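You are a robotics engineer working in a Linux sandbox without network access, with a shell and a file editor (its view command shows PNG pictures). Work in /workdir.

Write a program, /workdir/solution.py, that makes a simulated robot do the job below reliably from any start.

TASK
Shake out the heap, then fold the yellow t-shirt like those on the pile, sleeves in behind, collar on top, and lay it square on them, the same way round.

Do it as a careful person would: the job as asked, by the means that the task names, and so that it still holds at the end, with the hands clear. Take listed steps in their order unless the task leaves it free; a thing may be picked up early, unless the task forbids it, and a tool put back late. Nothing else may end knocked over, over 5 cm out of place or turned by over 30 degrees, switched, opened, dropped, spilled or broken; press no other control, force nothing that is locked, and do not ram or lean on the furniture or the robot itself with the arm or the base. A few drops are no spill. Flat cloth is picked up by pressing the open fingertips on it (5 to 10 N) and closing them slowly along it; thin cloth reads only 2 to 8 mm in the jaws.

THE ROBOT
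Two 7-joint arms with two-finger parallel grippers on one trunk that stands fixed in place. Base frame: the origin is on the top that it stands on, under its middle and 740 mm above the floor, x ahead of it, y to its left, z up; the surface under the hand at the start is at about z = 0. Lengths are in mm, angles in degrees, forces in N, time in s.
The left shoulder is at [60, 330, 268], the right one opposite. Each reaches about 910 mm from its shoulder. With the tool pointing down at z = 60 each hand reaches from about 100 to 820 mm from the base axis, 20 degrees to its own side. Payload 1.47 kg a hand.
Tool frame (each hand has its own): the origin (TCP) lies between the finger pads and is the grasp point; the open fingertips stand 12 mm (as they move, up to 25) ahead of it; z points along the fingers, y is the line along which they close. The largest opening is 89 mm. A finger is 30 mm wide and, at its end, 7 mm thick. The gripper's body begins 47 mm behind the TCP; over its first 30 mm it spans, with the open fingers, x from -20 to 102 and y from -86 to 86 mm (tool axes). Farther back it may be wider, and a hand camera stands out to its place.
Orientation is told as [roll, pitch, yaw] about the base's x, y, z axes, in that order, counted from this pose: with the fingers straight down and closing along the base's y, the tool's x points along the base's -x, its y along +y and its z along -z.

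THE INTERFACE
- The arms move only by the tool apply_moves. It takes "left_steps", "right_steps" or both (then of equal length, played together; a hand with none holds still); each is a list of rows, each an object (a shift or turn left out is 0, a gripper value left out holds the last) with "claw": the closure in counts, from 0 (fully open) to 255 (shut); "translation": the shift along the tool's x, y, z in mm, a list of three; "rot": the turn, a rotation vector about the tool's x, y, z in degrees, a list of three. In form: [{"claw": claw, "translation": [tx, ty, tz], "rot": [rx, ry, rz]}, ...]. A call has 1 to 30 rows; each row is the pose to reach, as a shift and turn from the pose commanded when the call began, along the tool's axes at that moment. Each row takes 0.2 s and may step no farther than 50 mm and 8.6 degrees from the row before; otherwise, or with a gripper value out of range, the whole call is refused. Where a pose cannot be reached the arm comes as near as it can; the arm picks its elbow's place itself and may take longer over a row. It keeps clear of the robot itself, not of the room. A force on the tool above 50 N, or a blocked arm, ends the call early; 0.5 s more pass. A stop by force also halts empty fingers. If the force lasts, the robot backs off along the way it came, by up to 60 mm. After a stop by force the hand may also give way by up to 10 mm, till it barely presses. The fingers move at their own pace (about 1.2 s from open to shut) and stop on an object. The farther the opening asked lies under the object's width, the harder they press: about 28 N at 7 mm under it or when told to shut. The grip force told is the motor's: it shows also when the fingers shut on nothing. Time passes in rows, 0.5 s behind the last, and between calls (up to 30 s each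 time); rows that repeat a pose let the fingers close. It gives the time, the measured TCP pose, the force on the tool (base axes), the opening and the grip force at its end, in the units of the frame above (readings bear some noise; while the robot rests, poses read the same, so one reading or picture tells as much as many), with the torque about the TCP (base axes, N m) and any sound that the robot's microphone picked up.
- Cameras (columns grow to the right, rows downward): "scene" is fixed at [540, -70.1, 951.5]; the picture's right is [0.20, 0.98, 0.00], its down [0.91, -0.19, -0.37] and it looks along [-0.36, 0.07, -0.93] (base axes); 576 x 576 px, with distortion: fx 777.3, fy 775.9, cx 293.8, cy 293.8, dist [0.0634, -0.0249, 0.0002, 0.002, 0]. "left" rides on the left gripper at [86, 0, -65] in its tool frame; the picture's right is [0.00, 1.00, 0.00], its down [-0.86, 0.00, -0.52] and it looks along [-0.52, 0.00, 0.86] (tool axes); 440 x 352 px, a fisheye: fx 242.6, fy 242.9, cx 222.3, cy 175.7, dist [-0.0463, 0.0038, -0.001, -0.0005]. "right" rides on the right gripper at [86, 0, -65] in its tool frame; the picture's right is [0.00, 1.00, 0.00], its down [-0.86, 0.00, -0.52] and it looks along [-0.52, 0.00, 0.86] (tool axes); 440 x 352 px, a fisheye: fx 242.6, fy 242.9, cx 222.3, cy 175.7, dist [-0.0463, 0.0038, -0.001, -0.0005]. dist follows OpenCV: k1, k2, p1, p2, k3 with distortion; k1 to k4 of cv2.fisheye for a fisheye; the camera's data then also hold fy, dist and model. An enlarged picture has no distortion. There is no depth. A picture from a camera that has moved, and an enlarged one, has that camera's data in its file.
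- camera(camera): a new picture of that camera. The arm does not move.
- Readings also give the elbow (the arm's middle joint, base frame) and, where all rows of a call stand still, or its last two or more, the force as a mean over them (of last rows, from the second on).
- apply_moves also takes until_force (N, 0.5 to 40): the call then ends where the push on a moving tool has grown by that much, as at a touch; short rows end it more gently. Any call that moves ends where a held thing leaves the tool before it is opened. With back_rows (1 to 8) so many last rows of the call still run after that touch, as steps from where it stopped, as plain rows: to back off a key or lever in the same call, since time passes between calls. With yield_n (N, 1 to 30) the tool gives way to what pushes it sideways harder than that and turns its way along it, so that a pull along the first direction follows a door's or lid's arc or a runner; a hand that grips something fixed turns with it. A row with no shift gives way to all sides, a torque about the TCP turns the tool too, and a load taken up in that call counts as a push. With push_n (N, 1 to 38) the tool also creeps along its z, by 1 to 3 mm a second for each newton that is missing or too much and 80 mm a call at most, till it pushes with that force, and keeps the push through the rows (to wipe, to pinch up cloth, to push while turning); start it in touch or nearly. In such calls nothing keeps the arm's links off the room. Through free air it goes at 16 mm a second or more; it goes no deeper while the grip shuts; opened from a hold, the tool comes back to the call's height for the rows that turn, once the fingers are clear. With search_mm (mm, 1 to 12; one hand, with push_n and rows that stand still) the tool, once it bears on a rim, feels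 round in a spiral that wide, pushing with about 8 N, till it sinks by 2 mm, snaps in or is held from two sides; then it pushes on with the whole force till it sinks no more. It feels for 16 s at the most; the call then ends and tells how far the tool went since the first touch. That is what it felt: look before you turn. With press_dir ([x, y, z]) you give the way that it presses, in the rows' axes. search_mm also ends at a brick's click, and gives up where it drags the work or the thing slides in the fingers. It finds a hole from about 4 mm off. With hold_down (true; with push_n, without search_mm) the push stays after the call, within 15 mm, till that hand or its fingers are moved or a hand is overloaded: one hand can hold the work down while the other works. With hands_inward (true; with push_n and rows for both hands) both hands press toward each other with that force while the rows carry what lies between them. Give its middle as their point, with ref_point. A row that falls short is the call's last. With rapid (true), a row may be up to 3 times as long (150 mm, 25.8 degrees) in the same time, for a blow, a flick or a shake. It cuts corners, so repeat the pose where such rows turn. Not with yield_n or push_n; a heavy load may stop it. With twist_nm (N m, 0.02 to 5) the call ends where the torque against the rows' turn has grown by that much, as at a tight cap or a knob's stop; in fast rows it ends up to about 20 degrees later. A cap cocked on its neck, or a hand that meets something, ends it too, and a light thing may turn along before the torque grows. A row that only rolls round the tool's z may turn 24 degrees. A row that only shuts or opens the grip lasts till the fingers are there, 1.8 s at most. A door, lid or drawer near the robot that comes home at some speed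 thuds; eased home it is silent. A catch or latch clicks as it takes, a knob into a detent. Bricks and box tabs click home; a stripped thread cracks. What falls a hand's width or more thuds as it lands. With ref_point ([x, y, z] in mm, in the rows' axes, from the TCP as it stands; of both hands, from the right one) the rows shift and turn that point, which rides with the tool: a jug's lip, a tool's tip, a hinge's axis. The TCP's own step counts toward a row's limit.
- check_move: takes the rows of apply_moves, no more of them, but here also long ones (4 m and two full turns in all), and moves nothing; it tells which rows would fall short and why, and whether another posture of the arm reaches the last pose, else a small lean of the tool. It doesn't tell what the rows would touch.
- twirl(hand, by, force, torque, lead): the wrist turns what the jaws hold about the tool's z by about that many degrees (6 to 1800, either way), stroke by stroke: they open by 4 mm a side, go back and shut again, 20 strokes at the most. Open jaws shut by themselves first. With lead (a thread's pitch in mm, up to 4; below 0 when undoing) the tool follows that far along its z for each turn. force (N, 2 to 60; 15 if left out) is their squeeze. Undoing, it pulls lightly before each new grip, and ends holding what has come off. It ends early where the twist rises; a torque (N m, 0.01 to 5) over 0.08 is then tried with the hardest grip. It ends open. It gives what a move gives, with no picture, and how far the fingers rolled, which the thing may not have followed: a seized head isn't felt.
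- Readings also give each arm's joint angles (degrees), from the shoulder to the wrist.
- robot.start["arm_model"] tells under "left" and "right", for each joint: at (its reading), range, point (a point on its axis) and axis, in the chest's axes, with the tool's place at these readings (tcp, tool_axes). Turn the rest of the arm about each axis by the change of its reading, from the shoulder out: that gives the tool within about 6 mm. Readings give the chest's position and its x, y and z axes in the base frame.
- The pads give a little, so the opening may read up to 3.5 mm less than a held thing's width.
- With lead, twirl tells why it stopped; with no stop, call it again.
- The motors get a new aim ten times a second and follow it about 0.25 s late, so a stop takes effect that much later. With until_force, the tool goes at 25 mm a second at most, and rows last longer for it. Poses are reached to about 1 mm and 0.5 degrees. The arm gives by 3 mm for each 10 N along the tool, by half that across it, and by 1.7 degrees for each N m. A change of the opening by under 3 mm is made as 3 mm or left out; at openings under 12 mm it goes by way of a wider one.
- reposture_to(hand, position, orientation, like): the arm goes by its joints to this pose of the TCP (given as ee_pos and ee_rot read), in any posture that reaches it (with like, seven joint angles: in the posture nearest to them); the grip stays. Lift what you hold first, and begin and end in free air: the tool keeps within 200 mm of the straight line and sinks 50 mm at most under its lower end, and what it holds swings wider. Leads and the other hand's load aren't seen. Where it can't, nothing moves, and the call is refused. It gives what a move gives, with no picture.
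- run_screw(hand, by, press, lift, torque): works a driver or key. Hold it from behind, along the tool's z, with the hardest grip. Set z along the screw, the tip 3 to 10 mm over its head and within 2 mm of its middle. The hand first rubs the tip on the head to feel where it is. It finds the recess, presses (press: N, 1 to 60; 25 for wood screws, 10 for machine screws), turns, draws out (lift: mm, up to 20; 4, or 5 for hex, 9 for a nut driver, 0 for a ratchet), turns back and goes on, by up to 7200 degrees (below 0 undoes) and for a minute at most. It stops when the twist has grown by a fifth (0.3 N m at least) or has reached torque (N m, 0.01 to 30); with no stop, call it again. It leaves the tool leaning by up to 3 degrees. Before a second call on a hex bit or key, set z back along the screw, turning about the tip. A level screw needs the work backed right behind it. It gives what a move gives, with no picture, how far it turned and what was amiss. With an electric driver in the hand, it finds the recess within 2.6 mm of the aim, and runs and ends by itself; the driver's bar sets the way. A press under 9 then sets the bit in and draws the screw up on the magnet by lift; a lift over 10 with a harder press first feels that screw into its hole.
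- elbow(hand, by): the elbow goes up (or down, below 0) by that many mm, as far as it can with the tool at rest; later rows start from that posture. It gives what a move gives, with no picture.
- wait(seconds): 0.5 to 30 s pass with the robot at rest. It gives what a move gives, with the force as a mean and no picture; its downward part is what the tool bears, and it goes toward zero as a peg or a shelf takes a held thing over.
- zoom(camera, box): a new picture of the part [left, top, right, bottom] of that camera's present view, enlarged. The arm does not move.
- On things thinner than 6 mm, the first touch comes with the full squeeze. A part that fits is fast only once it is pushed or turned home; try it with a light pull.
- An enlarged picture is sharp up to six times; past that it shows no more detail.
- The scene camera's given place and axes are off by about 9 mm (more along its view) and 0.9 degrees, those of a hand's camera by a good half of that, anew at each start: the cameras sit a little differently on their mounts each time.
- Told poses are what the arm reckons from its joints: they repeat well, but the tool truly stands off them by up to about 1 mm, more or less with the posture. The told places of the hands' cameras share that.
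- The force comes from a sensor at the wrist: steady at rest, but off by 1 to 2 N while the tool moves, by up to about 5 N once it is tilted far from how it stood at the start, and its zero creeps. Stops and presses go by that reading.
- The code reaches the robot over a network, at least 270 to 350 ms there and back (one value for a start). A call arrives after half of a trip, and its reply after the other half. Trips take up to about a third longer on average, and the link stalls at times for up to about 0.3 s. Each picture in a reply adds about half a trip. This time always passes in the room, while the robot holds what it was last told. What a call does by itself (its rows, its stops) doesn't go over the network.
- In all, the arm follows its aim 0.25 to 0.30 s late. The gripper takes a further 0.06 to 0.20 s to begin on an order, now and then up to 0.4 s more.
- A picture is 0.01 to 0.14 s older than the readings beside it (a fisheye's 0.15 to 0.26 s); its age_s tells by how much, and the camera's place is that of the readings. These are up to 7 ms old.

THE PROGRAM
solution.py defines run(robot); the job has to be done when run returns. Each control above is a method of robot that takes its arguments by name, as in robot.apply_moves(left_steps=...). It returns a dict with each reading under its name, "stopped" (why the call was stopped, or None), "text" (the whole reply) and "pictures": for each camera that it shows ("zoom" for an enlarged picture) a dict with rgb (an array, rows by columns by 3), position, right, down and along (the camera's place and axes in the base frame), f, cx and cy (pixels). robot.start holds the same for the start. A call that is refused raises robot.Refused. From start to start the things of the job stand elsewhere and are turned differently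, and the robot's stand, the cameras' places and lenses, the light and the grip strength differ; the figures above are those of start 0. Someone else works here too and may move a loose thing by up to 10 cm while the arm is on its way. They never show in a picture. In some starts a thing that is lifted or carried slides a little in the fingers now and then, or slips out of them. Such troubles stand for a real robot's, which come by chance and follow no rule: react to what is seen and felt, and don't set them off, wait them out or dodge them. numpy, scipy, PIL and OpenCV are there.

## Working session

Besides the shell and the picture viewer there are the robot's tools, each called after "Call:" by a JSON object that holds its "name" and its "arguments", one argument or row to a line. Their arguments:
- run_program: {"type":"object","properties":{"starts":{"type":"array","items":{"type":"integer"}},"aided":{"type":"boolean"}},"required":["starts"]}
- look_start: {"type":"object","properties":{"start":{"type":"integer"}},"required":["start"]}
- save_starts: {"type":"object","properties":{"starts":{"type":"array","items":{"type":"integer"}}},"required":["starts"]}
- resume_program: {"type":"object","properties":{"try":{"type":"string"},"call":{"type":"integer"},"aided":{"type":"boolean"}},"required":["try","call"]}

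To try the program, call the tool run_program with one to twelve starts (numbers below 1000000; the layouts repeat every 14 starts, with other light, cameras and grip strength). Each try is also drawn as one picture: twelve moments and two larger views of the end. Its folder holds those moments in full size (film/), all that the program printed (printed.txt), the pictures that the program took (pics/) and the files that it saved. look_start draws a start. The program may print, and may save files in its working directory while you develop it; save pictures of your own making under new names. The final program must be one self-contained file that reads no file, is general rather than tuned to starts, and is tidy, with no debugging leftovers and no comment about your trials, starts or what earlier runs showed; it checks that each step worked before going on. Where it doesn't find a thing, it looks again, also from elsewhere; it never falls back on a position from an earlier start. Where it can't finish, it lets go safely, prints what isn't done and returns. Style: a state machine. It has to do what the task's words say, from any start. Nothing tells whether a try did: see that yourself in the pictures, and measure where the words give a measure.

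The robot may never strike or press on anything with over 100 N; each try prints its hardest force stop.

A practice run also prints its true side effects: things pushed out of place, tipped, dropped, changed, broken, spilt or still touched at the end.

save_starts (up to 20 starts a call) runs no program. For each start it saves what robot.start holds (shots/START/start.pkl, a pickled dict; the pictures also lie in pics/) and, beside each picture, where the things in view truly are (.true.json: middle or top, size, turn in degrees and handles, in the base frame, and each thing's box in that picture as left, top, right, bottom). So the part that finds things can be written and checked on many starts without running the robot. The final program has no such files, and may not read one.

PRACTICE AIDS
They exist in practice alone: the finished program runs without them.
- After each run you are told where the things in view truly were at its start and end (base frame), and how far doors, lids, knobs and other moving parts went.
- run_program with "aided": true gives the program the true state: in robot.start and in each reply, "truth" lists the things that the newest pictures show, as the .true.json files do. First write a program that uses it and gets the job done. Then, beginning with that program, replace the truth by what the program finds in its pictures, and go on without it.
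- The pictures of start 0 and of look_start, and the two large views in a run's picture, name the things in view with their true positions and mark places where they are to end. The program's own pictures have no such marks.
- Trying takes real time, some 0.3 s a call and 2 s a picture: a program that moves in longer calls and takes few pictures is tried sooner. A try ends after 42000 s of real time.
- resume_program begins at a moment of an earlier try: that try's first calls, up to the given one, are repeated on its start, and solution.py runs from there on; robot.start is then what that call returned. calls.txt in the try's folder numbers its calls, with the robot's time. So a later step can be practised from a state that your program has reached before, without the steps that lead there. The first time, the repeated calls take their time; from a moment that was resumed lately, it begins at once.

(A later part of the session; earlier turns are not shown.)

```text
truly, at the start (base frame, mm): yellow t-shirt middle [386.0, -54.0, 30.0], its own corners (two of the hem, then the upper outer ends) [[464.0, -74.0, 2.0], [397.0, -25.0, 4.0], [397.0, 32.0, 1.0], [441.0, -142.0, 1.0]], the middle of its top edge [286.0, -29.0, 9.0], 18% lying open; folded red t-shirt middle [320.0, -339.0, 31.0], turned 82.0 degrees; folded grey t-shirt middle [323.0, -335.0, 10.0], turned 80.0 degrees; black thumb nut middle [372.0, -477.0, 7.0], turned 0.0 degrees; black thumb nut middle [432.0, -477.0, 7.0], turned 0.0 degrees
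truly, at the end (base frame, mm): yellow t-shirt middle [289.0, -329.0, 55.0], its own corners (two of the hem, then the upper outer ends) [[238.0, -383.0, 43.0], [252.0, -231.0, 48.0], [139.0, -289.0, 2.0], [242.0, -413.0, 42.0]], the middle of its top edge [234.0, -287.0, 50.0], 30% lying open; folded red t-shirt middle [320.0, -339.0, 31.0], turned 82.0 degrees; folded grey t-shirt middle [323.0, -335.0, 10.0], turned 80.0 degrees; black thumb nut middle [372.0, -477.0, 7.0], turned 0.0 degrees; black thumb nut middle [432.0, -477.0, 7.0], turned 0.0 degrees
truly, parts that move: spare sealer arm turns from 0 (shut) to 115 (open) degrees: 115 at the start, 115 to 115 on the way, 115 at the end
] F[1, 0, 4] o2.3 
   #49 t=158.8 [1680] apply l [329, 240, 38] F[0, 0, 0] o3.2 r [306, -134, 38] F[0, 0, 0] o2.3 
   #50 t=161.9 [1702] apply l [313, 243, 158] F[0, 0, 0] o34.1 r [290, -134, 158] F[0, 0, 0] o34.5 
== assess
   #51 t=166.5 [1706] apply l [289, 30, 468] F[0, 0, 0] o88.8 r [480, -348, 356] F[0, 0, 0] o88.4 
   #52 pic v07_assess ([[316, -156, 16], [203, -182, 29], [172, 171, 5], [386, 242, 2]], [170.0, 275.0, 2.0], 0.58, 29.0)
   shape 105509 [267.2  47.7] [494.2 261.7] fill 0.82 print 0 [0.29, 0.29, 0.31, 0.34]
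   cross w 221 len 476 skew 8.4 rough 4/6/9 near 141 ang 0.3
== fold_in_half
   #53 t=173.8 [1749] apply l [171, -168, 30] F[0, -2, 8] o3.6 r [341, -140, 30] F[0, -2, 6] o4.4 
   #54 t=179.4 [1838] apply l [180, 265, 46] F[0, 0, 0] o3.2 r [338, 234, 48] F[0, 0, 1] o4.0 
   #55 t=182.9 [1873] apply l [176, 278, 168] F[0, 0, 0] o34.5 r [338, 253, 166] F[0, 0, 0] o34.8 
== assess
   #56 t=188.0 [1877] apply l [289, 30, 468] F[0, 0, 0] o88.4 r [479, -348, 356] F[0, 0, 0] o88.8 
   #57 pic v08_assess ([[316, 258, 13], [181, 292, 7], [171, 171, 4], [402, 245, 2]], [167.0, 275.0, 1.0], 0.33, 43.0)
   shape 61533 [269.4 170.9] [248.4 291. ] fill 0.85 print 4 [0.3, 0.31, 0.34, 0.34]
   cross w 247 len 248 skew 19.4 rough 2/90/7 near 128 ang 0.1
== carry
   #58 t=192.4 [1881] apply l [474, 391, 356] F[0, 0, 0] o88.4 r [363, -338, 368] F[0, 0, 0] o88.8 
   #59 pic v09_carry ([[316, 258, 13], [181, 292, 7], [171, 171, 4], [402, 245, 2]], [167.0, 275.0, 1.0], 0.33, 43.0)
   #60 t=197.7 [1886] apply l [474, 391, 356] F[0, 0, 0] o88.4 r [288, -44, 194] F[0, 0, 0] o50.1 
   #61 t=202.2 [1924] apply l [474, 391, 356] F[0, 0, 0] o88.4 r [264, 79, 29] F[-1, -1, 7] o4.8 
   #62 t=207.7 [2008] apply l [474, 391, 356] F[0, 0, 0] o88.4 r [258, 136, 319] F[0, 0, -1] o4.4 
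   #63 t=212.2 [2070] apply l [474, 391, 356] F[0, 0, 0] o88.4 r [211, -322, 319] F[0, 0, 0] o4.4 
   #64 pic v10_carry ([[209, -396, 93], [241, -231, 48], [153, -264, 1], [204, -411, 88]], [235.0, -294.0, 61.0], 0.12, 312.0)
   #65 t=217.4 [2149] apply l [474, 391, 356] F[0, 0, 0] o88.4 r [437, -353, 70] F[-2, 1, 3] o4.4 
   #66 t=219.9 [2176] apply l [474, 391, 356] F[0, 0, 0] o88.4 r [449, -352, 194] F[0, 0, 0] o34.5 
== inspect
   #67 t=224.1 [2179] apply l [474, 392, 356] F[0, 0, 0] o88.4 r [363, -337, 367] F[0, 0, 0] o88.8 
   #68 pic v11_inspect ([[238, -383, 43], [252, -231, 48], [139, -289, 2], [242, -413, 42]], [234.0, -287.0, 50.0], 0.3, 98.0)
The shirt lies folded on the pile.

start 99: the program ran to its end; ended at 322 s after 92 calls; force stops 0; side effects: none; picture: runs/011_start99/film.png
truly, at the start (base frame, mm): yellow t-shirt middle [369.0, -226.0, 30.0], its own corners (two of the hem, then the upper outer ends) [[445.0, -251.0, 2.0], [382.0, -198.0, 4.0], [386.0, -141.0, 1.0], [418.0, -319.0, 1.0]], the middle of its top edge [271.0, -195.0, 9.0], 18% lying open; folded red t-shirt middle [256.0, -484.0, 31.0], turned 87.0 degrees; black thumb nut middle [372.0, -627.0, 7.0], turned 0.0 degrees; folded grey t-shirt middle [259.0, -485.0, 10.0], turned 84.0 degrees; black thumb nut middle [432.0, -627.0, 7.0], turned 0.0 degrees; jaw cover middle [358.0, -780.0, 21.0], turned 90.0 degrees; burnt element middle [402.0, -780.0, 19.0], turned 90.0 degrees; spare sealer middle [267.0, -780.0, 56.0], turned 90.0 degrees; new element middle [446.0, -780.0, 19.0], turned 90.0 degrees; strip rest middle [402.0, -780.0, 8.0], turned 90.0 degrees
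truly, at the end (base frame, mm): yellow t-shirt middle [187.0, -54.0, 11.0], its own corners (two of the hem, then the upper outer ends) [[327.0, 34.0, 2.0], [221.0, -214.0, 2.0], [282.0, -242.0, 4.0], [188.0, 215.0, 11.0]], the middle of its top edge [250.0, 26.0, 6.0], 38% lying open; folded red t-shirt middle [256.0, -484.0, 31.0], turned 87.0 degrees; folded grey t-shirt middle [259.0, -485.0, 10.0], turned 84.0 degrees; black thumb nut middle [432.0, -627.0, 7.0], turned 0.0 degrees; black thumb nut middle [372.0, -627.0, 7.0], turned 0.0 degrees
truly, parts that move: spare sealer arm turns from 0 (shut) to 115 (open) degrees: 115 at the start, 115 to 115 on the way, 115 at the end
 (right hand): the force on the tool changed by as much as was asked; the commanded pose now l
   #74 t=249.0 [2948] apply l [443, 190, 505] F[0, -2, 0] o5.1 r [446, -183, 504] F[0, 2, 0] o5.8 
   #75 t=254.8 [3019] apply l [176, 186, 56] F[0, -2, 0] o5.1 r [172, -180, 56] F[1, 2, 0] o5.8 
   #76 t=257.9 [3043] apply l [173, 188, 176] F[0, 0, 0] o33.9 r [175, -184, 175] F[0, 0, 0] o34.6 
== assess
   #77 t=264.2 [3047] apply l [289, 12, 465] F[0, 0, 0] o89.0 r [477, -368, 355] F[0, 0, 0] o89.0 
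   #78 pic v10_assess ([[164, 180, 28], [188, -20, 9], [129, -229, 1], [365, 85, 6]], [257.0, -175.0, 2.0], 0.43, 55.0)
   shape 76063 [203.4 -34.7] [439.1 266.3] fill 0.65 print 0 [0.3, 0.32, 0.33, 0.36]
   cross w 175 len 422 skew 29.5 rough 22/20/17 near 107 ang 3.0
== spread
   #79 t=265.8 [3048] apply l [289, 12, 465] F[0, 0, 0] o89.0 r [477, -368, 355] F[0, 0, 0] o89.0 
   #80 t=272.6 [3082] apply l [343, 85, 27] F[-1, -1, 7] o3.2 r [477, -368, 355] F[0, 0, 0] o89.0 
   #81 t=278.8 [3135] apply l [332, 246, 145] F[0, 0, 0] o3.2 r [477, -368, 355] F[0, 0, 0] o89.0 
   #82 t=281.3 [3159] apply l [332, 245, 146] F[0, 0, 0] o3.2 r [292, -128, 426] F[0, 0, 0] o89.0 
   #83 pic v11_spread ([[390, -50, 44], [259, 12, 3], [348, -16, 1], [343, 235, 130]], [396.0, 20.0, 37.0], 0.23, 143.0)
   #84 t=286.7 [3210] apply l [332, 245, 146] F[0, 0, 0] o3.2 r [294, -121, 200] F[0, 0, 0] o49.9 
   #85 t=296.8 [3310] apply l [332, 245, 146] F[0, 0, 0] o3.2 r [296, -116, 30] F[0, 2, 13] o5.8 
   #86 t=300.4 [3344] apply l [443, 154, 504] F[0, 0, -1] o3.2 r [446, -148, 504] F[0, 0, 0] o5.1 
   #87 t=304.6 [3379] apply l [442, 224, 505] F[0, -3, 0] o3.2 r [446, -216, 504] F[0, 4, 0] o5.8 stopped in row 10 (left hand): the force on the tool changed by as much as was asked; the commanded pose now l
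   #88 t=307.4 [3405] apply l [442, 217, 506] F[0, -2, 0] o3.2 r [447, -211, 505] F[0, 2, 0] o5.1 
   #89 t=313.2 [3459] apply l [173, 210, 58] F[0, -2, 0] o3.2 r [181, -211, 57] F[-1, 3, 1] o5.1 
   #90 t=315.7 [3475] apply l [168, 214, 177] F[0, 0, 0] o34.6 r [177, -212, 176] F[0, 0, 0] o34.6 
== assess
   #91 t=321.6 [3479] apply l [287, 14, 467] F[0, 0, 0] o89.0 r [478, -368, 356] F[0, 0, 0] o88.3 
   #92 pic v12_assess ([[327, 34, 2], [221, -214, 2], [282, -242, 4], [188, 215, 11]], [250.0, 26.0, 6.0], 0.38, 51.0)
   shape 68427 [217.5 -16. ] [483. 216.] fill 0.66 print 0 [0.27, 0.31, 0.32, 0.36]
   cross w 179 len 481 skew 9.5 rough 12/7/6 near 115 ang -0.3
Not done: dev time limit.

start 100: the program ran to its end; ended at 87 s after 29 calls; force stops 0; side effects: none; picture: runs/011_start100/film.png
truly, at the start (base frame, mm): yellow t-shirt middle [387.0, -166.0, 30.0], its own corners (two of the hem, then the upper outer ends) [[466.0, -177.0, 2.0], [395.0, -136.0, 4.0], [389.0, -79.0, 1.0], [452.0, -248.0, 1.0]], the middle of its top edge [285.0, -152.0, 9.0], 18% lying open; folded red t-shirt middle [281.0, -434.0, 31.0], turned 89.0 degrees; black thumb nut middle [432.0, -577.0, 7.0], turned 0.0 degrees; black thumb nut middle [372.0, -577.0, 7.0], turned 0.0 degrees; folded grey t-shirt middle [284.0, -436.0, 10.0], turned 86.0 degrees; jaw cover middle [358.0, -730.0, 21.0], turned 90.0 degrees; burnt element middle [402.0, -730.0, 19.0], turned 90.0 degrees; new element middle [446.0, -730.0, 19.0], turned 90.0 degrees; strip rest middle [402.0, -730.0, 8.0], turned 90.0 degrees; spare sealer middle [267.0, -730.0, 56.0], turned 90.0 degrees; scrap tray middle [157.0, -710.0, 13.0], turned 90.0 degrees
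truly, at the end (base frame, mm): yellow t-shirt middle [197.0, -20.0, 10.0], its own corners (two of the hem, then the upper outer ends) [[395.0, 148.0, 2.0], [348.0, -205.0, 9.0], [131.0, -223.0, 15.0], [181.0, 154.0, 23.0]], the middle of its top edge [104.0, -72.0, 2.0], 55% lying open; folded red t-shirt middle [281.0, -434.0, 31.0], turned 89.0 degrees; folded grey t-shirt middle [284.0, -436.0, 10.0], turned 86.0 degrees
truly, parts that move: spare sealer arm turns from 0 (shut) to 115 (open) degrees: 115 at the start, 115 to 115 on the way, 115 at the end
-593, 356] F[0, 0, 0] o88.7 
   #22 t=59.0 [340] apply l [331, 243, 146] F[0, 0, 0] o5.1 r [291, -128, 426] F[0, 0, 0] o88.7 
   #23 pic v03_spread ([[327, 2, 47], [356, -2, 1], [321, -22, 1], [338, 229, 126]], [287.0, 37.0, 30.0], 0.24, 148.0)
   #24 t=70.3 [627] apply l [331, 243, 146] F[0, 0, 0] o5.1 r [370, -61, 32] F[-2, 2, 16] o7.1 
   #25 t=73.7 [713] apply l [442, 153, 504] F[0, 0, 0] o5.1 r [445, -148, 505] F[0, 0, 0] o6.1 
   #26 t=76.4 [777] apply l [442, 187, 504] F[0, -3, 0] o5.1 r [445, -182, 505] F[0, 3, 0] o6.5 stopped in row 6 (left hand): the force on the tool changed by as much as was asked; the commanded pose now li
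   #27 t=79.2 [843] apply l [442, 182, 506] F[0, -1, 0] o5.1 r [444, -176, 506] F[0, 1, -1] o6.1 
   #28 t=85.0 [969] apply l [175, 178, 55] F[0, -2, 0] o5.1 r [174, -178, 57] F[0, 2, 0] o6.1 
   #29 t=87.2 [1008] apply l [177, 176, 116] F[1, 0, 2] o34.3 r [174, -176, 113] F[0, 0, 0] o34.0 stopped in row 7 (right hand): the arm was blocked (upper arm on something outside); the commanded pose is now
   !! move stopped in row 7 (right hand): the arm was blocked (upper arm on something outside); the commanded pose is now the measured one worst 11 {'left': array([172.4, 177.3,  91.5, -13.3,   5.5, 240.8]), 'right': array([ 168.4, -181.2,   86.4,   -9.8,  -10. ,  183.6])} [array([ 48. , -38.1,  -1.7, 167.7,   5.5,  63.6, 104.9]), array([ 15.2, -45.1,  39.2, 165.9,  27.3,  69.8,  24.1])] [('left', Aim(xy=array([170. , 177.8]), z=np.float64(150.0), yaw=np.float64(240.62889237825482), lean=(0, 0), level=False)), ('right', Aim(xy=array([ 170. , -178.5]), z=np.float64(150.0), yaw=np.float64(183.47896041318046), lean=(0, 0), level=False))]
spread: stopped in row 7 (right hand): the arm was blocked (upper arm on something outside); the commanded pose is now the measured one
== let_go
   !! move a move is out of reach or too tight worst -5 {'left': array([172.4, 177.3,  91.5, -13.3,   5.5, 240.8]), 'right': array([ 168.4, -181.2,   86.4,   -9.8,  -10. ,  183.6])} [array([ 48. , -38.1,  -1.7, 167.7,   5.5,  63.6, 104.9]), array([ 15.2, -45.1,  39.2, 165.9,  27.3,  69.8,  24.1])] [('left', Aim(xy=array([172.4, 177.3]), z=np.float64(92.45894059160045), yaw=np.float64(240.76168286863538), lean=None, level=False)), ('right', Aim(xy=array([ 168.4, -181.2]), z=np.float64(87.36222990859285), yaw=np.float64(183.64148854748794), lean=None, level=False))]
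let_go: a move is out of reach or too tight
Not done: the shirt is not shaken out and folded.

start 103: the program ran to its end; ended at 319 s after 91 calls; force stops 0; side effects: none; picture: runs/011_start103/film.png
truly, at the start (base frame, mm): yellow t-shirt middle [332.0, -160.0, 30.0], its own corners (two of the hem, then the upper outer ends) [[410.0, -177.0, 2.0], [342.0, -131.0, 4.0], [340.0, -74.0, 1.0], [391.0, -247.0, 1.0]], the middle of its top edge [231.0, -140.0, 9.0], 18% lying open; folded red t-shirt middle [279.0, -434.0, 31.0], turned 91.0 degrees; folded grey t-shirt middle [282.0, -438.0, 10.0], turned 89.0 degrees; black thumb nut middle [372.0, -577.0, 7.0], turned 0.0 degrees; black thumb nut middle [432.0, -577.0, 7.0], turned 0.0 degrees; spare sealer middle [267.0, -730.0, 56.0], turned 90.0 degrees; jaw cover middle [358.0, -730.0, 21.0], turned 90.0 degrees; scrap tray middle [157.0, -710.0, 13.0], turned 90.0 degrees; burnt element middle [402.0, -730.0, 19.0], turned 90.0 degrees; strip rest middle [402.0, -730.0, 8.0], turned 90.0 degrees; new element middle [446.0, -730.0, 19.0], turned 90.0 degrees
truly, at the end (base frame, mm): yellow t-shirt middle [247.0, 40.0, 7.0], its own corners (two of the hem, then the upper outer ends) [[410.0, -150.0, 2.0], [199.0, -186.0, 26.0], [177.0, 140.0, 5.0], [447.0, 197.0, 4.0]], the middle of its top edge [169.0, 248.0, 2.0], 62% lying open; folded red t-shirt middle [279.0, -434.0, 31.0], turned 91.0 degrees; folded grey t-shirt middle [282.0, -438.0, 10.0], turned 89.0 degrees; black thumb nut middle [432.0, -577.0, 7.0], turned 0.0 degrees; black thumb nut middle [372.0, -577.0, 7.0], turned 0.0 degrees
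truly, parts that move: spare sealer arm turns from 0 (shut) to 115 (open) degrees: 115 at the start, 115 to 115 on the way, 115 at the end
0, -2, 0] o4.0 r [447, -201, 504] F[0, 2, -1] o6.8 
   #73 t=255.1 [2821] apply l [172, 203, 56] F[0, -2, 0] o4.0 r [179, -202, 57] F[0, 2, 0] o6.8 
   #74 t=257.5 [2851] apply l [172, 206, 174] F[0, 0, 0] o34.0 r [179, -206, 177] F[0, 0, 0] o34.8 
== assess
   #75 t=264.0 [2856] apply l [287, 14, 465] F[0, 0, 0] o88.8 r [478, -367, 355] F[0, 0, 0] o88.8 
   #76 pic v10_assess ([[409, 92, 2], [341, -254, 12], [160, -237, 13], [142, 198, 17]], [120.0, -73.0, 4.0], 0.56, 56.0)
   shape 99339 [249.4 -27.7] [453.6 294.4] fill 0.74 print 0 [0.29, 0.29, 0.31, 0.34]
   cross w 255 len 454 skew 10.4 rough 14/2/9 near 118 ang -1.6
== hang_by_hem
   #77 t=271.2 [2886] apply l [386, 76, 27] F[0, 2, 9] o2.8 r [327, -228, 27] F[0, -1, 6] o2.8 
   #78 t=274.7 [2920] apply l [441, 159, 514] F[0, 0, -1] o2.4 r [446, -150, 515] F[0, 0, 0] o2.8 
   #79 t=277.6 [2943] apply l [442, 159, 514] F[0, 0, 0] o2.4 r [446, -150, 514] F[0, 0, -1] o2.8 
   #80 t=283.7 [2991] apply l [168, 158, 154] F[0, 0, 0] o2.4 r [178, -151, 156] F[0, 0, 0] o2.8 
   #81 t=286.0 [3010] apply l [168, 157, 274] F[0, 0, 0] o34.4 r [178, -151, 157] F[0, 0, 0] o2.8 
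   #82 t=288.1 [3026] apply l [287, 44, 466] F[0, 0, 0] o88.8 r [178, -151, 157] F[0, 0, 0] o2.8 
   #83 pic v11_hang_by_hem ([[229, 136, 14], [190, -154, 136], [402, -180, 12], [444, 145, 28]], [495.0, -77.0, 2.0], 0.69, 148.0)
   #84 t=294.7 [3080] apply l [443, -186, 28] F[0, 1, 8] o3.6 r [178, -151, 157] F[0, 0, 0] o2.8 
   #85 t=299.5 [3124] apply l [441, 176, 504] F[0, 0, -1] o3.6 r [446, -167, 464] F[0, 0, 0] o2.8 
== lay_and_fold_near_side
   #86 t=302.4 [3147] apply l [441, 213, 504] F[0, -1, -1] o3.6 r [446, -204, 465] F[0, 1, 0] o2.8 stopped in row 7 (right hand): the force on the tool changed by as much as was asked; the commanded pose now l
   #87 t=305.2 [3169] apply l [442, 209, 505] F[0, 0, -1] o3.6 r [447, -202, 465] F[0, 1, 0] o2.8 
   #88 t=312.4 [3230] apply l [237, 208, 38] F[0, 0, 0] o3.6 r [201, -205, 37] F[0, 1, 0] o2.8 
   #89 t=314.9 [3249] apply l [253, 208, 158] F[0, 0, -1] o34.4 r [217, -201, 159] F[0, 0, 0] o34.8 
== assess
   #90 t=318.5 [3251] apply l [287, 12, 467] F[0, 1, 0] o88.8 r [478, -367, 355] F[0, 0, 0] o88.8 
   #91 pic v12_assess ([[410, -150, 2], [199, -186, 26], [177, 140, 5], [447, 197, 4]], [169.0, 248.0, 2.0], 0.62, 34.0)
   shape 113028 [294.5  25. ] [479.2 316.8] fill 0.74 print 0 [0.29, 0.31, 0.31, 0.31]
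   cross w 247 len 456 skew 10.1 rough 3/11/9 near 140 ang 0.6
Not done: dev time limit.

start 104: the program ran to its end; ended at 221 s after 67 calls; force stops 0; side effects: none; picture: runs/011_start104/film.png
truly, at the start (base frame, mm): yellow t-shirt middle [313.0, -166.0, 30.0], its own corners (two of the hem, then the upper outer ends) [[394.0, -167.0, 2.0], [317.0, -135.0, 4.0], [304.0, -80.0, 1.0], [389.0, -239.0, 1.0]], the middle of its top edge [211.0, -166.0, 9.0], 18% lying open; black thumb nut middle [372.0, -577.0, 7.0], turned 0.0 degrees; black thumb nut middle [432.0, -577.0, 7.0], turned 0.0 degrees; folded red t-shirt middle [264.0, -434.0, 31.0], turned 86.0 degrees; folded grey t-shirt middle [266.0, -433.0, 10.0], turned 83.0 degrees; jaw cover middle [358.0, -730.0, 21.0], turned 90.0 degrees; burnt element middle [402.0, -730.0, 19.0], turned 90.0 degrees; new element middle [446.0, -730.0, 19.0], turned 90.0 degrees; strip rest middle [402.0, -730.0, 8.0], turned 90.0 degrees; spare sealer middle [267.0, -730.0, 56.0], turned 90.0 degrees; scrap tray middle [157.0, -710.0, 13.0], turned 90.0 degrees; spare sealer arm middle [267.0, -931.0, 245.0], turned to 115.0 degrees (shut 0.0, open 115.0)
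truly, at the end (base frame, mm): yellow t-shirt middle [258.0, -437.0, 61.0], its own corners (two of the hem, then the upper outer ends) [[192.0, -534.0, 43.0], [184.0, -375.0, 65.0], [233.0, -408.0, 67.0], [130.0, -499.0, 15.0]], the middle of its top edge [187.0, -449.0, 43.0], 23% lying open; folded red t-shirt middle [264.0, -434.0, 31.0], turned 86.0 degrees; folded grey t-shirt middle [266.0, -433.0, 10.0], turned 83.0 degrees; black thumb nut middle [372.0, -577.0, 7.0], turned 0.0 degrees; black thumb nut middle [432.0, -577.0, 7.0], turned 0.0 degrees; white sample pot middle [437.0, 595.0, 20.0], turned 90.0 degrees; red sample pot middle [352.0, 595.0, 20.0], turned 90.0 degrees
truly, parts that move: spare sealer arm turns from 0 (shut) to 115 (open) degrees: 115 at the start, 115 to 115 on the way, 115 at the end
] o4.4 
   #48 t=161.0 [1827] apply l [250, 160, 39] F[0, 0, 1] o3.3 r [322, -170, 37] F[0, 0, 2] o4.1 
   #49 t=164.2 [1871] apply l [234, 163, 158] F[0, 0, 0] o34.4 r [306, -172, 156] F[0, 0, 0] o34.0 
== assess
   #50 t=167.7 [1874] apply l [286, 12, 468] F[0, 0, 0] o88.4 r [476, -369, 354] F[0, 0, 0] o88.8 
   #51 t=169.1 [1875] repos l [287, 12, 467] F[0, 0, 0] o88.4 r [476, -369, 355] F[0, 0, 0] o88.8 
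   #52 pic v07_assess ([[337, -149, 25], [211, -177, 29], [192, 146, 7], [287, 171, 16]], [222.0, 236.0, 2.0], 0.49, 43.0)
   shape 88146 [245.3  18.6] [214.7 459.1] fill 0.89 print 0 [0.31, 0.31, 0.34, 0.34]
   cross w 203 len 452 skew 4.2 rough 5/3/5 near 144 ang 2.4
== fold_in_half
   #53 t=176.3 [1924] apply l [176, -191, 32] F[0, -2, 8] o4.4 r [334, -169, 32] F[0, -4, 15] o3.7 
   #54 t=181.7 [2015] apply l [165, 192, 45] F[-1, 0, 0] o4.1 r [314, 200, 45] F[0, 0, 0] o3.3 
   #55 t=184.0 [2048] apply l [160, 215, 165] F[0, 0, 0] o34.0 r [314, 217, 166] F[0, 0, -1] o34.0 
== assess
   #56 t=188.9 [2052] apply l [287, 12, 468] F[0, 0, 0] o88.8 r [475, -368, 354] F[0, 0, 0] o88.8 
   #57 pic v08_assess ([[338, 197, 17], [186, 215, 6], [192, 146, 5], [287, 172, 12]], [220.0, 234.0, 2.0], 0.26, 42.0)
   shape 47586 [235.3 125.9] [216.5 241.5] fill 0.91 print 0 [0.3, 0.33, 0.35, 0.36]
   cross w 202 len 242 skew 7.9 rough 3/34/3 near 131 ang -0.8
== carry
   #58 t=193.4 [2056] apply l [473, 371, 354] F[0, 0, 0] o88.8 r [309, -432, 364] F[0, 0, 0] o88.8 
   #59 pic v09_carry ([[338, 197, 17], [186, 215, 6], [192, 146, 5], [287, 172, 12]], [220.0, 234.0, 2.0], 0.26, 42.0)
   #60 t=200.1 [2114] apply l [473, 371, 354] F[0, 0, 0] o88.8 r [242, 37, 30] F[0, -2, 11] o4.4 
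   #61 t=205.2 [2197] apply l [473, 371, 354] F[0, 0, 0] o88.8 r [214, 61, 311] F[0, 0, -1] o4.1 
   #62 t=209.9 [2268] apply l [473, 371, 354] F[0, 0, 0] o88.8 r [160, -426, 307] F[0, 0, -1] o4.1 
   #63 pic v10_carry ([[157, -529, 95], [128, -406, 86], [129, -427, 153], [114, -507, 40]], [177.0, -435.0, 83.0], 0.11, 304.0)
   #64 t=214.9 [2348] apply l [473, 371, 354] F[0, 0, 0] o88.8 r [379, -435, 69] F[-1, -1, 4] o4.4 
   #65 t=217.4 [2377] apply l [473, 371, 354] F[0, 0, 0] o88.8 r [390, -436, 191] F[0, 0, 0] o34.4 
== inspect
   #66 t=220.2 [2379] apply l [473, 371, 354] F[0, 0, 0] o88.8 r [308, -431, 364] F[0, 0, 0] o88.8 
   #67 pic v11_inspect ([[192, -534, 43], [184, -375, 65], [233, -408, 67], [130, -499, 15]], [187.0, -449.0, 43.0], 0.23, 101.0)
The shirt lies folded on the pile.

start 107: the program ran to its end; ended at 279 s after 79 calls; force stops 0; side effects: none; picture: runs/011_start107/film.png
truly, at the start (base frame, mm): yellow t-shirt middle [305.0, -163.0, 30.0], its own corners (two of the hem, then the upper outer ends) [[384.0, -176.0, 2.0], [313.0, -133.0, 4.0], [308.0, -76.0, 1.0], [369.0, -246.0, 1.0]], the middle of its top edge [204.0, -148.0, 9.0], 18% lying open; folded red t-shirt middle [279.0, -434.0, 31.0], turned 91.0 degrees; black thumb nut middle [432.0, -577.0, 7.0], turned 0.0 degrees; black thumb nut middle [372.0, -577.0, 7.0], turned 0.0 degrees; folded grey t-shirt middle [282.0, -438.0, 10.0], turned 89.0 degrees; burnt element middle [402.0, -730.0, 19.0], turned 90.0 degrees; new element middle [446.0, -730.0, 19.0], turned 90.0 degrees; jaw cover middle [358.0, -730.0, 21.0], turned 90.0 degrees
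truly, at the end (base frame, mm): yellow t-shirt middle [200.0, -48.0, 10.0], its own corners (two of the hem, then the upper outer ends) [[174.0, 215.0, 2.0], [275.0, -3.0, 15.0], [171.0, -299.0, 32.0], [363.0, 96.0, 6.0]], the middle of its top edge [284.0, -171.0, 2.0], 47% lying open; folded red t-shirt middle [279.0, -434.0, 31.0], turned 91.0 degrees; folded grey t-shirt middle [282.0, -438.0, 10.0], turned 89.0 degrees; black thumb nut middle [432.0, -577.0, 7.0], turned 0.0 degrees; black thumb nut middle [372.0, -577.0, 7.0], turned 0.0 degrees
truly, parts that move: spare sealer arm turns from 0 (shut) to 115 (open) degrees: 115 at the start, 115 to 115 on the way, 115 at the end
   #60 t=204.1 [2207] apply l [288, 13, 467] F[0, 0, 0] o88.7 r [478, -367, 356] F[0, 0, 0] o88.7 
   #61 t=205.6 [2209] repos l [288, 13, 467] F[0, 0, 0] o88.7 r [478, -367, 356] F[0, 0, 0] o88.7 
   #62 pic v08_assess ([[321, -5, 2], [184, -273, 3], [251, -264, 1], [171, 208, 10]], [242.0, 9.0, 7.0], 0.39, 65.0)
   shape 69838 [206.2 -34. ] [489.  226.5] fill 0.63 print 1147 [0.28, 0.29, 0.31, 0.31]
   cross w 174 len 485 skew 13.9 rough 27/6/3 near 102 ang -2.2
== spread
   #63 t=208.9 [2212] apply l [288, 13, 467] F[0, 0, 0] o88.7 r [481, -596, 357] F[0, 0, 0] o88.7 
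   #64 t=212.8 [2214] apply l [472, 373, 356] F[0, 0, 0] o88.7 r [481, -596, 357] F[0, 0, 0] o88.7 
   #65 t=215.6 [2216] apply l [472, 373, 356] F[0, 0, 0] o88.7 r [478, -368, 356] F[0, 0, 0] o88.7 
   #66 t=222.9 [2267] apply l [298, -15, 28] F[-1, 0, 8] o3.7 r [478, -367, 356] F[0, 0, 0] o88.7 
   #67 t=229.9 [2346] apply l [332, 242, 146] F[0, 0, 0] o3.7 r [478, -368, 356] F[0, 0, 0] o88.7 
   #68 t=233.0 [2380] apply l [332, 242, 146] F[0, 0, 0] o3.7 r [293, -130, 428] F[0, 0, 0] o88.7 
   #69 pic v09_spread ([[336, 235, 120], [402, 3, 54], [268, -155, 1], [341, -12, 48]], [365.0, -8.0, 5.0], 0.25, 135.0)
   #70 t=238.6 [2439] apply l [332, 242, 146] F[0, 0, 0] o3.7 r [282, -139, 202] F[0, 0, 0] o50.0 
   #71 t=248.9 [2572] apply l [332, 242, 146] F[0, 0, 0] o3.7 r [279, -142, 27] F[0, 1, 4] o4.4 
   #72 t=252.5 [2616] apply l [444, 152, 505] F[0, 0, 0] o3.7 r [446, -147, 505] F[0, 0, 0] o4.1 
   #73 t=259.2 [2691] apply l [442, 285, 506] F[0, -4, 0] o3.7 r [449, -280, 505] F[0, 3, 0] o4.4 stopped in row 18 (left hand): the force on the tool changed by as much as was asked; the commanded pose now l
   #74 t=262.2 [2732] apply l [442, 280, 506] F[0, -3, 0] o3.7 r [446, -273, 506] F[0, 3, 0] o4.1 
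   #75 t=268.1 [2814] apply l [178, 275, 56] F[0, -2, 0] o3.7 r [183, -274, 57] F[0, 4, 0] o4.1 
   #76 t=270.4 [2840] apply l [174, 274, 177] F[0, 0, 0] o34.3 r [179, -270, 176] F[1, 1, 1] o34.0 
== assess
   #77 t=276.9 [2844] apply l [288, 14, 467] F[0, 0, 0] o88.7 r [477, -366, 356] F[0, 0, 0] o88.4 
   #78 t=278.4 [2845] repos l [287, 13, 467] F[0, 0, 0] o88.7 r [477, -366, 356] F[0, 0, 0] o88.4 
   #79 pic v10_assess ([[174, 215, 2], [275, -3, 15], [171, -299, 32], [363, 96, 6]], [284.0, -171.0, 2.0], 0.47, 40.0)
   shape 84727 [239.5 -46.8] [253.  549.1] fill 0.61 print 0 [0.29, 0.31, 0.31, 0.31]
   cross w 119 len 525 skew 49.9 rough 10/14/26 near 120 ang 2.1
Not done: dev time limit.

start 111: the program ran to its end; ended at 273 s after 80 calls; force stops 0; side effects: none; picture: runs/011_start111/film.png
truly, at the start (base frame, mm): yellow t-shirt middle [329.0, -149.0, 30.0], its own corners (two of the hem, then the upper outer ends) [[399.0, -189.0, 2.0], [348.0, -125.0, 4.0], [363.0, -70.0, 1.0], [360.0, -250.0, 1.0]], the middle of its top edge [240.0, -100.0, 9.0], 18% lying open; folded red t-shirt middle [278.0, -428.0, 31.0], turned 97.0 degrees; black thumb nut middle [432.0, -577.0, 7.0], turned 0.0 degrees; folded grey t-shirt middle [278.0, -436.0, 10.0], turned 95.0 degrees; black thumb nut middle [372.0, -577.0, 7.0], turned 0.0 degrees; burnt element middle [402.0, -730.0, 19.0], turned 90.0 degrees; new element middle [446.0, -730.0, 19.0], turned 90.0 degrees; jaw cover middle [358.0, -730.0, 21.0], turned 90.0 degrees; strip rest middle [402.0, -730.0, 8.0], turned 90.0 degrees; spare sealer middle [267.0, -730.0, 56.0], turned 90.0 degrees
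truly, at the end (base frame, mm): yellow t-shirt middle [216.0, -89.0, 11.0], its own corners (two of the hem, then the upper outer ends) [[363.0, 125.0, 4.0], [393.0, -227.0, 12.0], [277.0, -309.0, 1.0], [157.0, 148.0, 1.0]], the middle of its top edge [221.0, -82.0, 6.0], 54% lying open; folded red t-shirt middle [278.0, -428.0, 31.0], turned 97.0 degrees; folded grey t-shirt middle [278.0, -436.0, 10.0], turned 95.0 degrees; black thumb nut middle [432.0, -577.0, 7.0], turned 0.0 degrees; black thumb nut middle [372.0, -577.0, 7.0], turned 0.0 degrees
truly, parts that move: spare sealer arm turns from 0 (shut) to 115 (open) degrees: 115 at the start, 115 to 115 on the way, 115 at the end
.3,  -0.3,  83.8, -27.6])] [('left', Aim(xy=array([  86.5, -208.5]), z=np.float64(-0.3), yaw=-55.696107131629205, lean=None, level=False))]
spread: an arm fell short
== let_go
   #63 t=215.9 [2416] apply l [171, -118, 272] F[0, 0, 0] o40.8 r [478, -549, 358] F[0, 0, 0] o40.5 
   #64 t=217.0 [2417] apply l [174, -119, 272] F[0, 0, 0] o40.8 r [478, -549, 358] F[0, 1, 0] o40.5 
== assess
   #65 t=221.8 [2420] apply l [288, 12, 466] F[0, -1, 0] o88.7 r [477, -368, 356] F[0, 0, 0] o88.7 
   #66 pic v09_assess ([[194, 172, 27], [239, -35, 1], [74, -224, 1], [367, 57, 6]], [214.0, -188.0, 2.0], 0.41, 62.0)
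   shape 75115 [223.  -16.3] [440.9 278.1] fill 0.61 print 137 [0.24, 0.31, 0.35, 0.37]
   cross w 171 len 411 skew 32.5 rough 30/26/14 near 102 ang 2.8
== spread
   #67 t=223.7 [2422] apply l [288, 12, 467] F[0, -1, 0] o88.7 r [477, -368, 356] F[0, 0, 0] o88.7 
   #68 t=230.6 [2472] apply l [347, 57, 27] F[-2, -1, 6] o3.1 r [477, -368, 356] F[0, 0, 0] o88.7 
   #69 t=236.9 [2554] apply l [332, 243, 144] F[0, 0, 0] o3.1 r [477, -368, 356] F[0, 0, 0] o88.7 
   #70 t=240.0 [2593] apply l [332, 243, 144] F[0, 0, 0] o3.1 r [295, -129, 427] F[0, 0, 0] o88.7 
   #71 pic v10_spread ([[410, -43, 10], [334, -4, 2], [378, -141, 1], [340, 232, 123]], [380.0, 30.0, 41.0], 0.25, 137.0)
   #72 t=247.4 [2709] apply l [332, 243, 144] F[0, -1, 0] o3.1 r [365, -152, 31] F[0, 2, 11] o7.1 
   #73 t=251.6 [2786] apply l [444, 154, 505] F[0, 0, 0] o3.1 r [447, -148, 506] F[0, 0, -1] o7.1 
   #74 t=256.4 [2861] apply l [443, 234, 504] F[0, -4, 0] o3.1 r [447, -229, 505] F[0, 4, 0] o7.1 stopped in row 12 (right hand): the force on the tool changed by as much as was asked; the commanded pose now 
   #75 t=259.3 [2903] apply l [444, 229, 506] F[0, -3, 0] o3.1 r [446, -222, 506] F[0, 3, 0] o6.8 
   #76 t=265.2 [2987] apply l [177, 221, 58] F[0, -2, 1] o3.1 r [180, -222, 58] F[0, 3, 1] o6.8 
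   #77 t=267.8 [3018] apply l [172, 224, 177] F[0, -1, 0] o34.3 r [182, -223, 177] F[0, 1, 1] o34.7 
== assess
   #78 t=270.8 [3038] apply l [289, 13, 467] F[0, -1, 0] o88.7 r [478, -369, 356] F[0, 0, 0] o88.4 
   #79 t=272.3 [3039] repos l [288, 12, 467] F[0, 0, 0] o88.7 r [478, -369, 356] F[0, 0, 0] o88.4 
   #80 pic v11_assess ([[363, 125, 4], [393, -227, 12], [277, -309, 1], [157, 148, 1]], [221.0, -82.0, 6.0], 0.54, 42.0)
   shape 94151 [271.3 -75.3] [278.4 512. ] fill 0.66 print 0 [0.25, 0.29, 0.29, 0.3]
   cross w 163 len 467 skew 49.2 rough 38/80/45 near 113 ang 13.4
Not done: dev time limit.

start 109: the program ran to its end; ended at 316 s after 88 calls; force stops 0; side effects: none; picture: runs/011_start109/film.png
truly, at the start (base frame, mm): yellow t-shirt middle [303.0, -295.0, 30.0], its own corners (two of the hem, then the upper outer ends) [[384.0, -302.0, 2.0], [310.0, -265.0, 4.0], [300.0, -209.0, 1.0], [374.0, -373.0, 1.0]], the middle of its top edge [202.0, -289.0, 9.0], 18% lying open; folded red t-shirt middle [216.0, -575.0, 31.0], turned 94.0 degrees; folded grey t-shirt middle [216.0, -581.0, 10.0], turned 92.0 degrees; black thumb nut middle [382.0, -727.0, 7.0], turned 0.0 degrees; black thumb nut middle [322.0, -727.0, 7.0], turned 0.0 degrees
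truly, at the end (base frame, mm): yellow t-shirt middle [175.0, -62.0, 13.0], its own corners (two of the hem, then the upper outer ends) [[270.0, 30.0, 10.0], [161.0, -281.0, 11.0], [219.0, -251.0, 1.0], [168.0, 220.0, 4.0]], the middle of its top edge [162.0, -10.0, 7.0], 36% lying open; folded red t-shirt middle [216.0, -575.0, 31.0], turned 94.0 degrees
): the force on the tool changed by as much as was asked; the commanded pose now 
   #70 t=249.7 [2763] apply l [392, 230, 506] F[0, -2, -1] o5.5 r [396, -225, 505] F[0, 3, -1] o5.1 
   #71 t=255.9 [2866] apply l [176, 222, 54] F[0, -2, 0] o5.1 r [180, -224, 56] F[0, 3, 0] o5.1 
   #72 t=258.3 [2887] apply l [171, 226, 175] F[0, 0, 0] o34.4 r [180, -225, 176] F[0, 1, 0] o34.0 
== assess
   #73 t=261.0 [2889] apply l [237, 11, 467] F[0, 0, 0] o88.7 r [428, -369, 356] F[0, 0, 0] o88.7 
   #74 pic v10_assess ([[148, 221, 10], [127, 46, 2], [167, -259, 4], [380, 87, 1]], [241.0, -162.0, 2.0], 0.48, 38.0)
   shape 85876 [224.9 -11.4] [513.9 283.9] fill 0.59 print 0 [0.3, 0.31, 0.35, 0.37]
   cross w 134 len 501 skew 39.6 rough 22/24/35 near 108 ang 0.5
== spread
   #75 t=262.6 [2891] apply l [237, 11, 468] F[0, 0, 0] o88.7 r [427, -368, 356] F[0, 0, 0] o88.7 
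   #76 t=273.5 [2974] apply l [358, 86, 27] F[-1, 0, 5] o4.4 r [427, -368, 356] F[0, 0, 0] o88.7 
   #77 t=279.6 [3029] apply l [281, 242, 146] F[0, 0, 0] o4.4 r [427, -368, 356] F[0, 0, 0] o88.7 
   #78 t=282.6 [3053] apply l [282, 242, 146] F[0, 0, 0] o4.4 r [240, -130, 427] F[0, 0, -1] o88.7 
   #79 pic v11_spread ([[351, -30, 17], [246, 39, 2], [283, -72, 1], [289, 233, 122]], [354.0, 12.0, 38.0], 0.29, 140.0)
   #80 t=290.1 [3123] apply l [282, 242, 146] F[0, 0, 0] o4.4 r [213, -116, 30] F[-1, 2, 16] o5.1 
   #81 t=294.3 [3162] apply l [393, 153, 505] F[0, 0, 0] o4.4 r [395, -147, 505] F[0, 0, -1] o4.8 
   #82 t=298.5 [3200] apply l [392, 224, 506] F[0, -3, 0] o4.4 r [396, -218, 506] F[0, 4, -1] o4.8 stopped in row 11 (right hand): the force on the tool changed by as much as was asked; the commanded pose now 
   #83 t=301.3 [3230] apply l [392, 218, 505] F[0, -2, -1] o4.4 r [396, -213, 505] F[0, 2, -1] o4.8 
   #84 t=307.5 [3294] apply l [171, 210, 57] F[0, -2, 0] o4.4 r [178, -212, 57] F[0, 2, 0] o4.8 
   #85 t=310.6 [3310] apply l [168, 213, 176] F[0, 0, 0] o34.4 r [178, -216, 178] F[0, 0, 0] o34.8 
== assess
   #86 t=314.1 [3312] apply l [238, 11, 466] F[0, 0, 0] o88.7 r [427, -369, 355] F[0, 0, 0] o88.7 
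   #87 t=315.6 [3313] repos l [238, 12, 467] F[0, 0, 0] o88.7 r [427, -369, 355] F[0, 0, -1] o88.7 
   #88 pic v12_assess ([[270, 30, 10], [161, -281, 11], [219, -251, 1], [168, 220, 4]], [162.0, -10.0, 7.0], 0.36, 60.0)
   shape 64389 [181.7 -30. ] [501.2 174.6] fill 0.74 print 1498 [0.29, 0.32, 0.32, 0.33]
   cross w 147 len 488 skew 8.1 rough 11/5/20 near 102 ang -2.9
Not done: dev time limit.

start 105: the program ran to its end; ended at 274 s after 79 calls; force stops 0; side effects: none; picture: runs/011_start105/film.png
truly, at the start (base frame, mm): yellow t-shirt middle [311.0, -318.0, 30.0], its own corners (two of the hem, then the upper outer ends) [[392.0, -326.0, 2.0], [318.0, -288.0, 4.0], [309.0, -232.0, 1.0], [381.0, -397.0, 1.0]], the middle of its top edge [210.0, -311.0, 9.0], 18% lying open; folded red t-shirt middle [172.0, -569.0, 31.0], turned 98.0 degrees; folded grey t-shirt middle [172.0, -578.0, 10.0], turned 95.0 degrees; black thumb nut middle [322.0, -727.0, 7.0], turned 0.0 degrees; black thumb nut middle [382.0, -727.0, 7.0], turned 0.0 degrees
truly, at the end (base frame, mm): yellow t-shirt middle [194.0, -19.0, 13.0], its own corners (two of the hem, then the upper outer ends) [[258.0, -152.0, 12.0], [97.0, -198.0, 7.0], [390.0, -46.0, 1.0], [198.0, 214.0, 3.0]], the middle of its top edge [194.0, 161.0, 2.0], 43% lying open
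4(183.1989640168373)), z=12, yaw=np.float64(270.0), lean=(-25.0, 0), level=False)), ('right', Aim(xy=(np.float64(156.18216709588836), np.float64(-184.81155066918268)), z=12, yaw=np.float64(270.0), lean=(-25.0, 0), level=False))]
lay_and_fold_near_side: an arm fell short
== let_go
   #63 t=212.5 [2199] apply l [172, 142, 115] F[0, 0, 0] o3.1 r [175, -139, 114] F[0, 0, 0] o2.7 
   #64 t=215.6 [2225] apply l [172, 142, 235] F[0, 0, 0] o34.0 r [175, -138, 234] F[0, 0, 0] o34.7 
== assess
   #65 t=219.2 [2227] apply l [237, 13, 467] F[0, 0, 0] o88.4 r [428, -366, 354] F[0, 0, 0] o88.7 
   #66 pic v08_assess ([[194, -115, 54], [221, -121, 1], [359, 92, 1], [161, 166, 34]], [214.0, 160.0, 2.0], 0.36, 63.0)
   shape 67279 [238.6  10.9] [269.4 372.3] fill 0.67 print 855 [0.26, 0.28, 0.3, 0.31]
   cross w 183 len 356 skew 19.9 rough 17/13/15 near 132 ang 3.9
== spread
   #67 t=220.8 [2229] apply l [237, 13, 468] F[0, 0, 0] o88.4 r [428, -365, 354] F[0, 0, 0] o88.7 
   #68 t=227.7 [2281] apply l [108, 146, 31] F[2, -1, 13] o5.4 r [428, -365, 354] F[0, 0, 0] o88.7 
   #69 t=234.1 [2364] apply l [280, 244, 145] F[0, 0, 0] o5.1 r [428, -365, 354] F[0, 0, 0] o88.7 
   #70 t=237.1 [2402] apply l [280, 243, 145] F[0, 0, 0] o5.1 r [239, -128, 426] F[0, 0, 0] o88.7 
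   #71 pic v09_spread ([[293, -45, 12], [218, -36, 2], [350, -39, 1], [306, 270, 112]], [265.0, 177.0, 2.0], 0.28, 140.0)
   #72 t=249.6 [2604] apply l [280, 243, 145] F[0, 0, 0] o5.1 r [253, -118, 31] F[-2, -3, 22] o7.1 
   #73 t=253.7 [2665] apply l [391, 156, 505] F[0, 0, 0] o5.1 r [395, -144, 504] F[0, 0, 0] o6.1 
   #74 t=257.7 [2715] apply l [390, 222, 505] F[0, -2, 0] o4.1 r [396, -210, 505] F[0, 3, -1] o6.5 stopped in row 10 (right hand): the force on the tool changed by as much as was asked; the commanded pose now 
   #75 t=260.5 [2749] apply l [391, 214, 505] F[0, -1, 0] o4.1 r [396, -206, 504] F[0, 2, -1] o6.5 
   #76 t=266.5 [2829] apply l [172, 206, 56] F[0, -2, 0] o4.1 r [180, -207, 57] F[0, 2, 1] o6.5 
   #77 t=269.6 [2859] apply l [168, 210, 176] F[0, 1, 0] o34.0 r [177, -207, 176] F[0, 0, 0] o34.3 
== assess
   #78 t=273.1 [2862] apply l [237, 14, 466] F[0, 1, 0] o88.7 r [427, -366, 354] F[0, 0, 0] o88.7 
   #79 pic v10_assess ([[258, -152, 12], [97, -198, 7], [390, -46, 1], [198, 214, 3]], [194.0, 161.0, 2.0], 0.43, 52.0)
   shape 79456 [158.6 -13.4] [349.9 387. ] fill 0.59 print 0 [0.31, 0.32, 0.34, 0.36]
   cross w 131 len 461 skew 45.6 rough 8/51/5 near 111 ang -2.9
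Not done: dev time limit.
```

```bash
cd /workdir; ls runs/011_start104 runs/011_start104/pics | head -70 | tr '\n' ' '; echo; wc runs/011_start104/*.txt; for d in runs/011_*; do f=$d/log.txt; [ -f $f ] || f=$d/printed.txt; echo $d $(grep -E '^==|^[a-z_]+: ' $f | grep -v assess | cut -c1-44 | sed 's/== //' | tr '\n' '|'); done
```

```text
runs/011_start104: calls.txt film film.png pics printed.txt solution.py v01_survey.pkl v02_assess.pkl v03_spread.pkl v04_assess.pkl v05_hang_by_hem.pkl v06_assess.pkl v07_assess.pkl v08_assess.pkl v09_carry.pkl v10_carry.pkl v11_inspect.pkl  runs/011_start104/pics: 000_left.json 000_left.png 000_right.json 000_right.png 000_scene.json 000_scene.png 005_zoom.json 005_zoom.png 006_zoom.json 006_zoom.png 009_zoom.json 009_zoom.png 012_zoom.json 012_zoom.png 014_zoom.json 014_zoom.png 017_zoom.json 017_zoom.png 020_zoom.json 020_zoom.png 024_zoom.json 024_zoom.png 031_zoom.json 031_zoom.png 043_zoom.json 043_zoom.png 053_zoom.json 053_zoom.png 064_zoom.json 064_zoom.png 072_zoom.json 072_zoom.png 078_zoom.json 078_zoom.png 081_zoom.json 081_zoom.png 086_zoom.json 086_zoom.png 091_zoom.json 091_zoom.png 
  67  268 1383 runs/011_start104/calls.txt
  86 1466 7573 runs/011_start104/printed.txt
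 153 1734 8956 total
runs/011_start100 survey|spread|spread: stopped in row 7 (right hand): the a|let_go|let_go: a move is out of reach or too tight|
runs/011_start101 survey|spread|hang_by_hem|lay_and_fold_near_side|lay_and_fold_near_side: stopped in row 21 (l|let_go|spread|spread|spread: an arm fell short|let_go|spread|
runs/011_start102 survey|spread|spread|spread: an arm fell short|let_go|spread|spread|spread|
runs/011_start103 survey|spread|hang_by_hem|hang_by_hem: the left hand holds no cloth|let_go|spread|spread|hang_by_hem|lay_and_fold_near_side|
runs/011_start104 survey|spread|hang_by_hem|lay_and_fold_near_side|fold_far_side|fold_in_half|carry|inspect|
runs/011_start105 survey|spread|spread|hang_by_hem|lay_and_fold_near_side|lay_and_fold_near_side: an arm fell short|let_go|spread|
runs/011_start107 survey|spread|hang_by_hem|hang_by_hem: the left hand holds no cloth|let_go|spread|spread|
runs/011_start108 survey|spread|hang_by_hem|lay_and_fold_near_side|fold_far_side|fold_in_half|fold_in_half: a move is out of reach or too |let_go|spread|spread|
runs/011_start109 survey|spread|hang_by_hem|lay_and_fold_near_side|lay_and_fold_near_side: an arm fell short|let_go|spread|spread|spread|
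runs/011_start110 survey|spread|hang_by_hem|lay_and_fold_near_side|fold_far_side|fold_in_half|carry|inspect|
runs/011_start111 survey|spread|hang_by_hem|lay_and_fold_near_side|spread|spread|spread: an arm fell short|let_go|spread|
runs/011_start99 survey|spread|spread|hang_by_hem|lay_and_fold_near_side|spread|spread|
```

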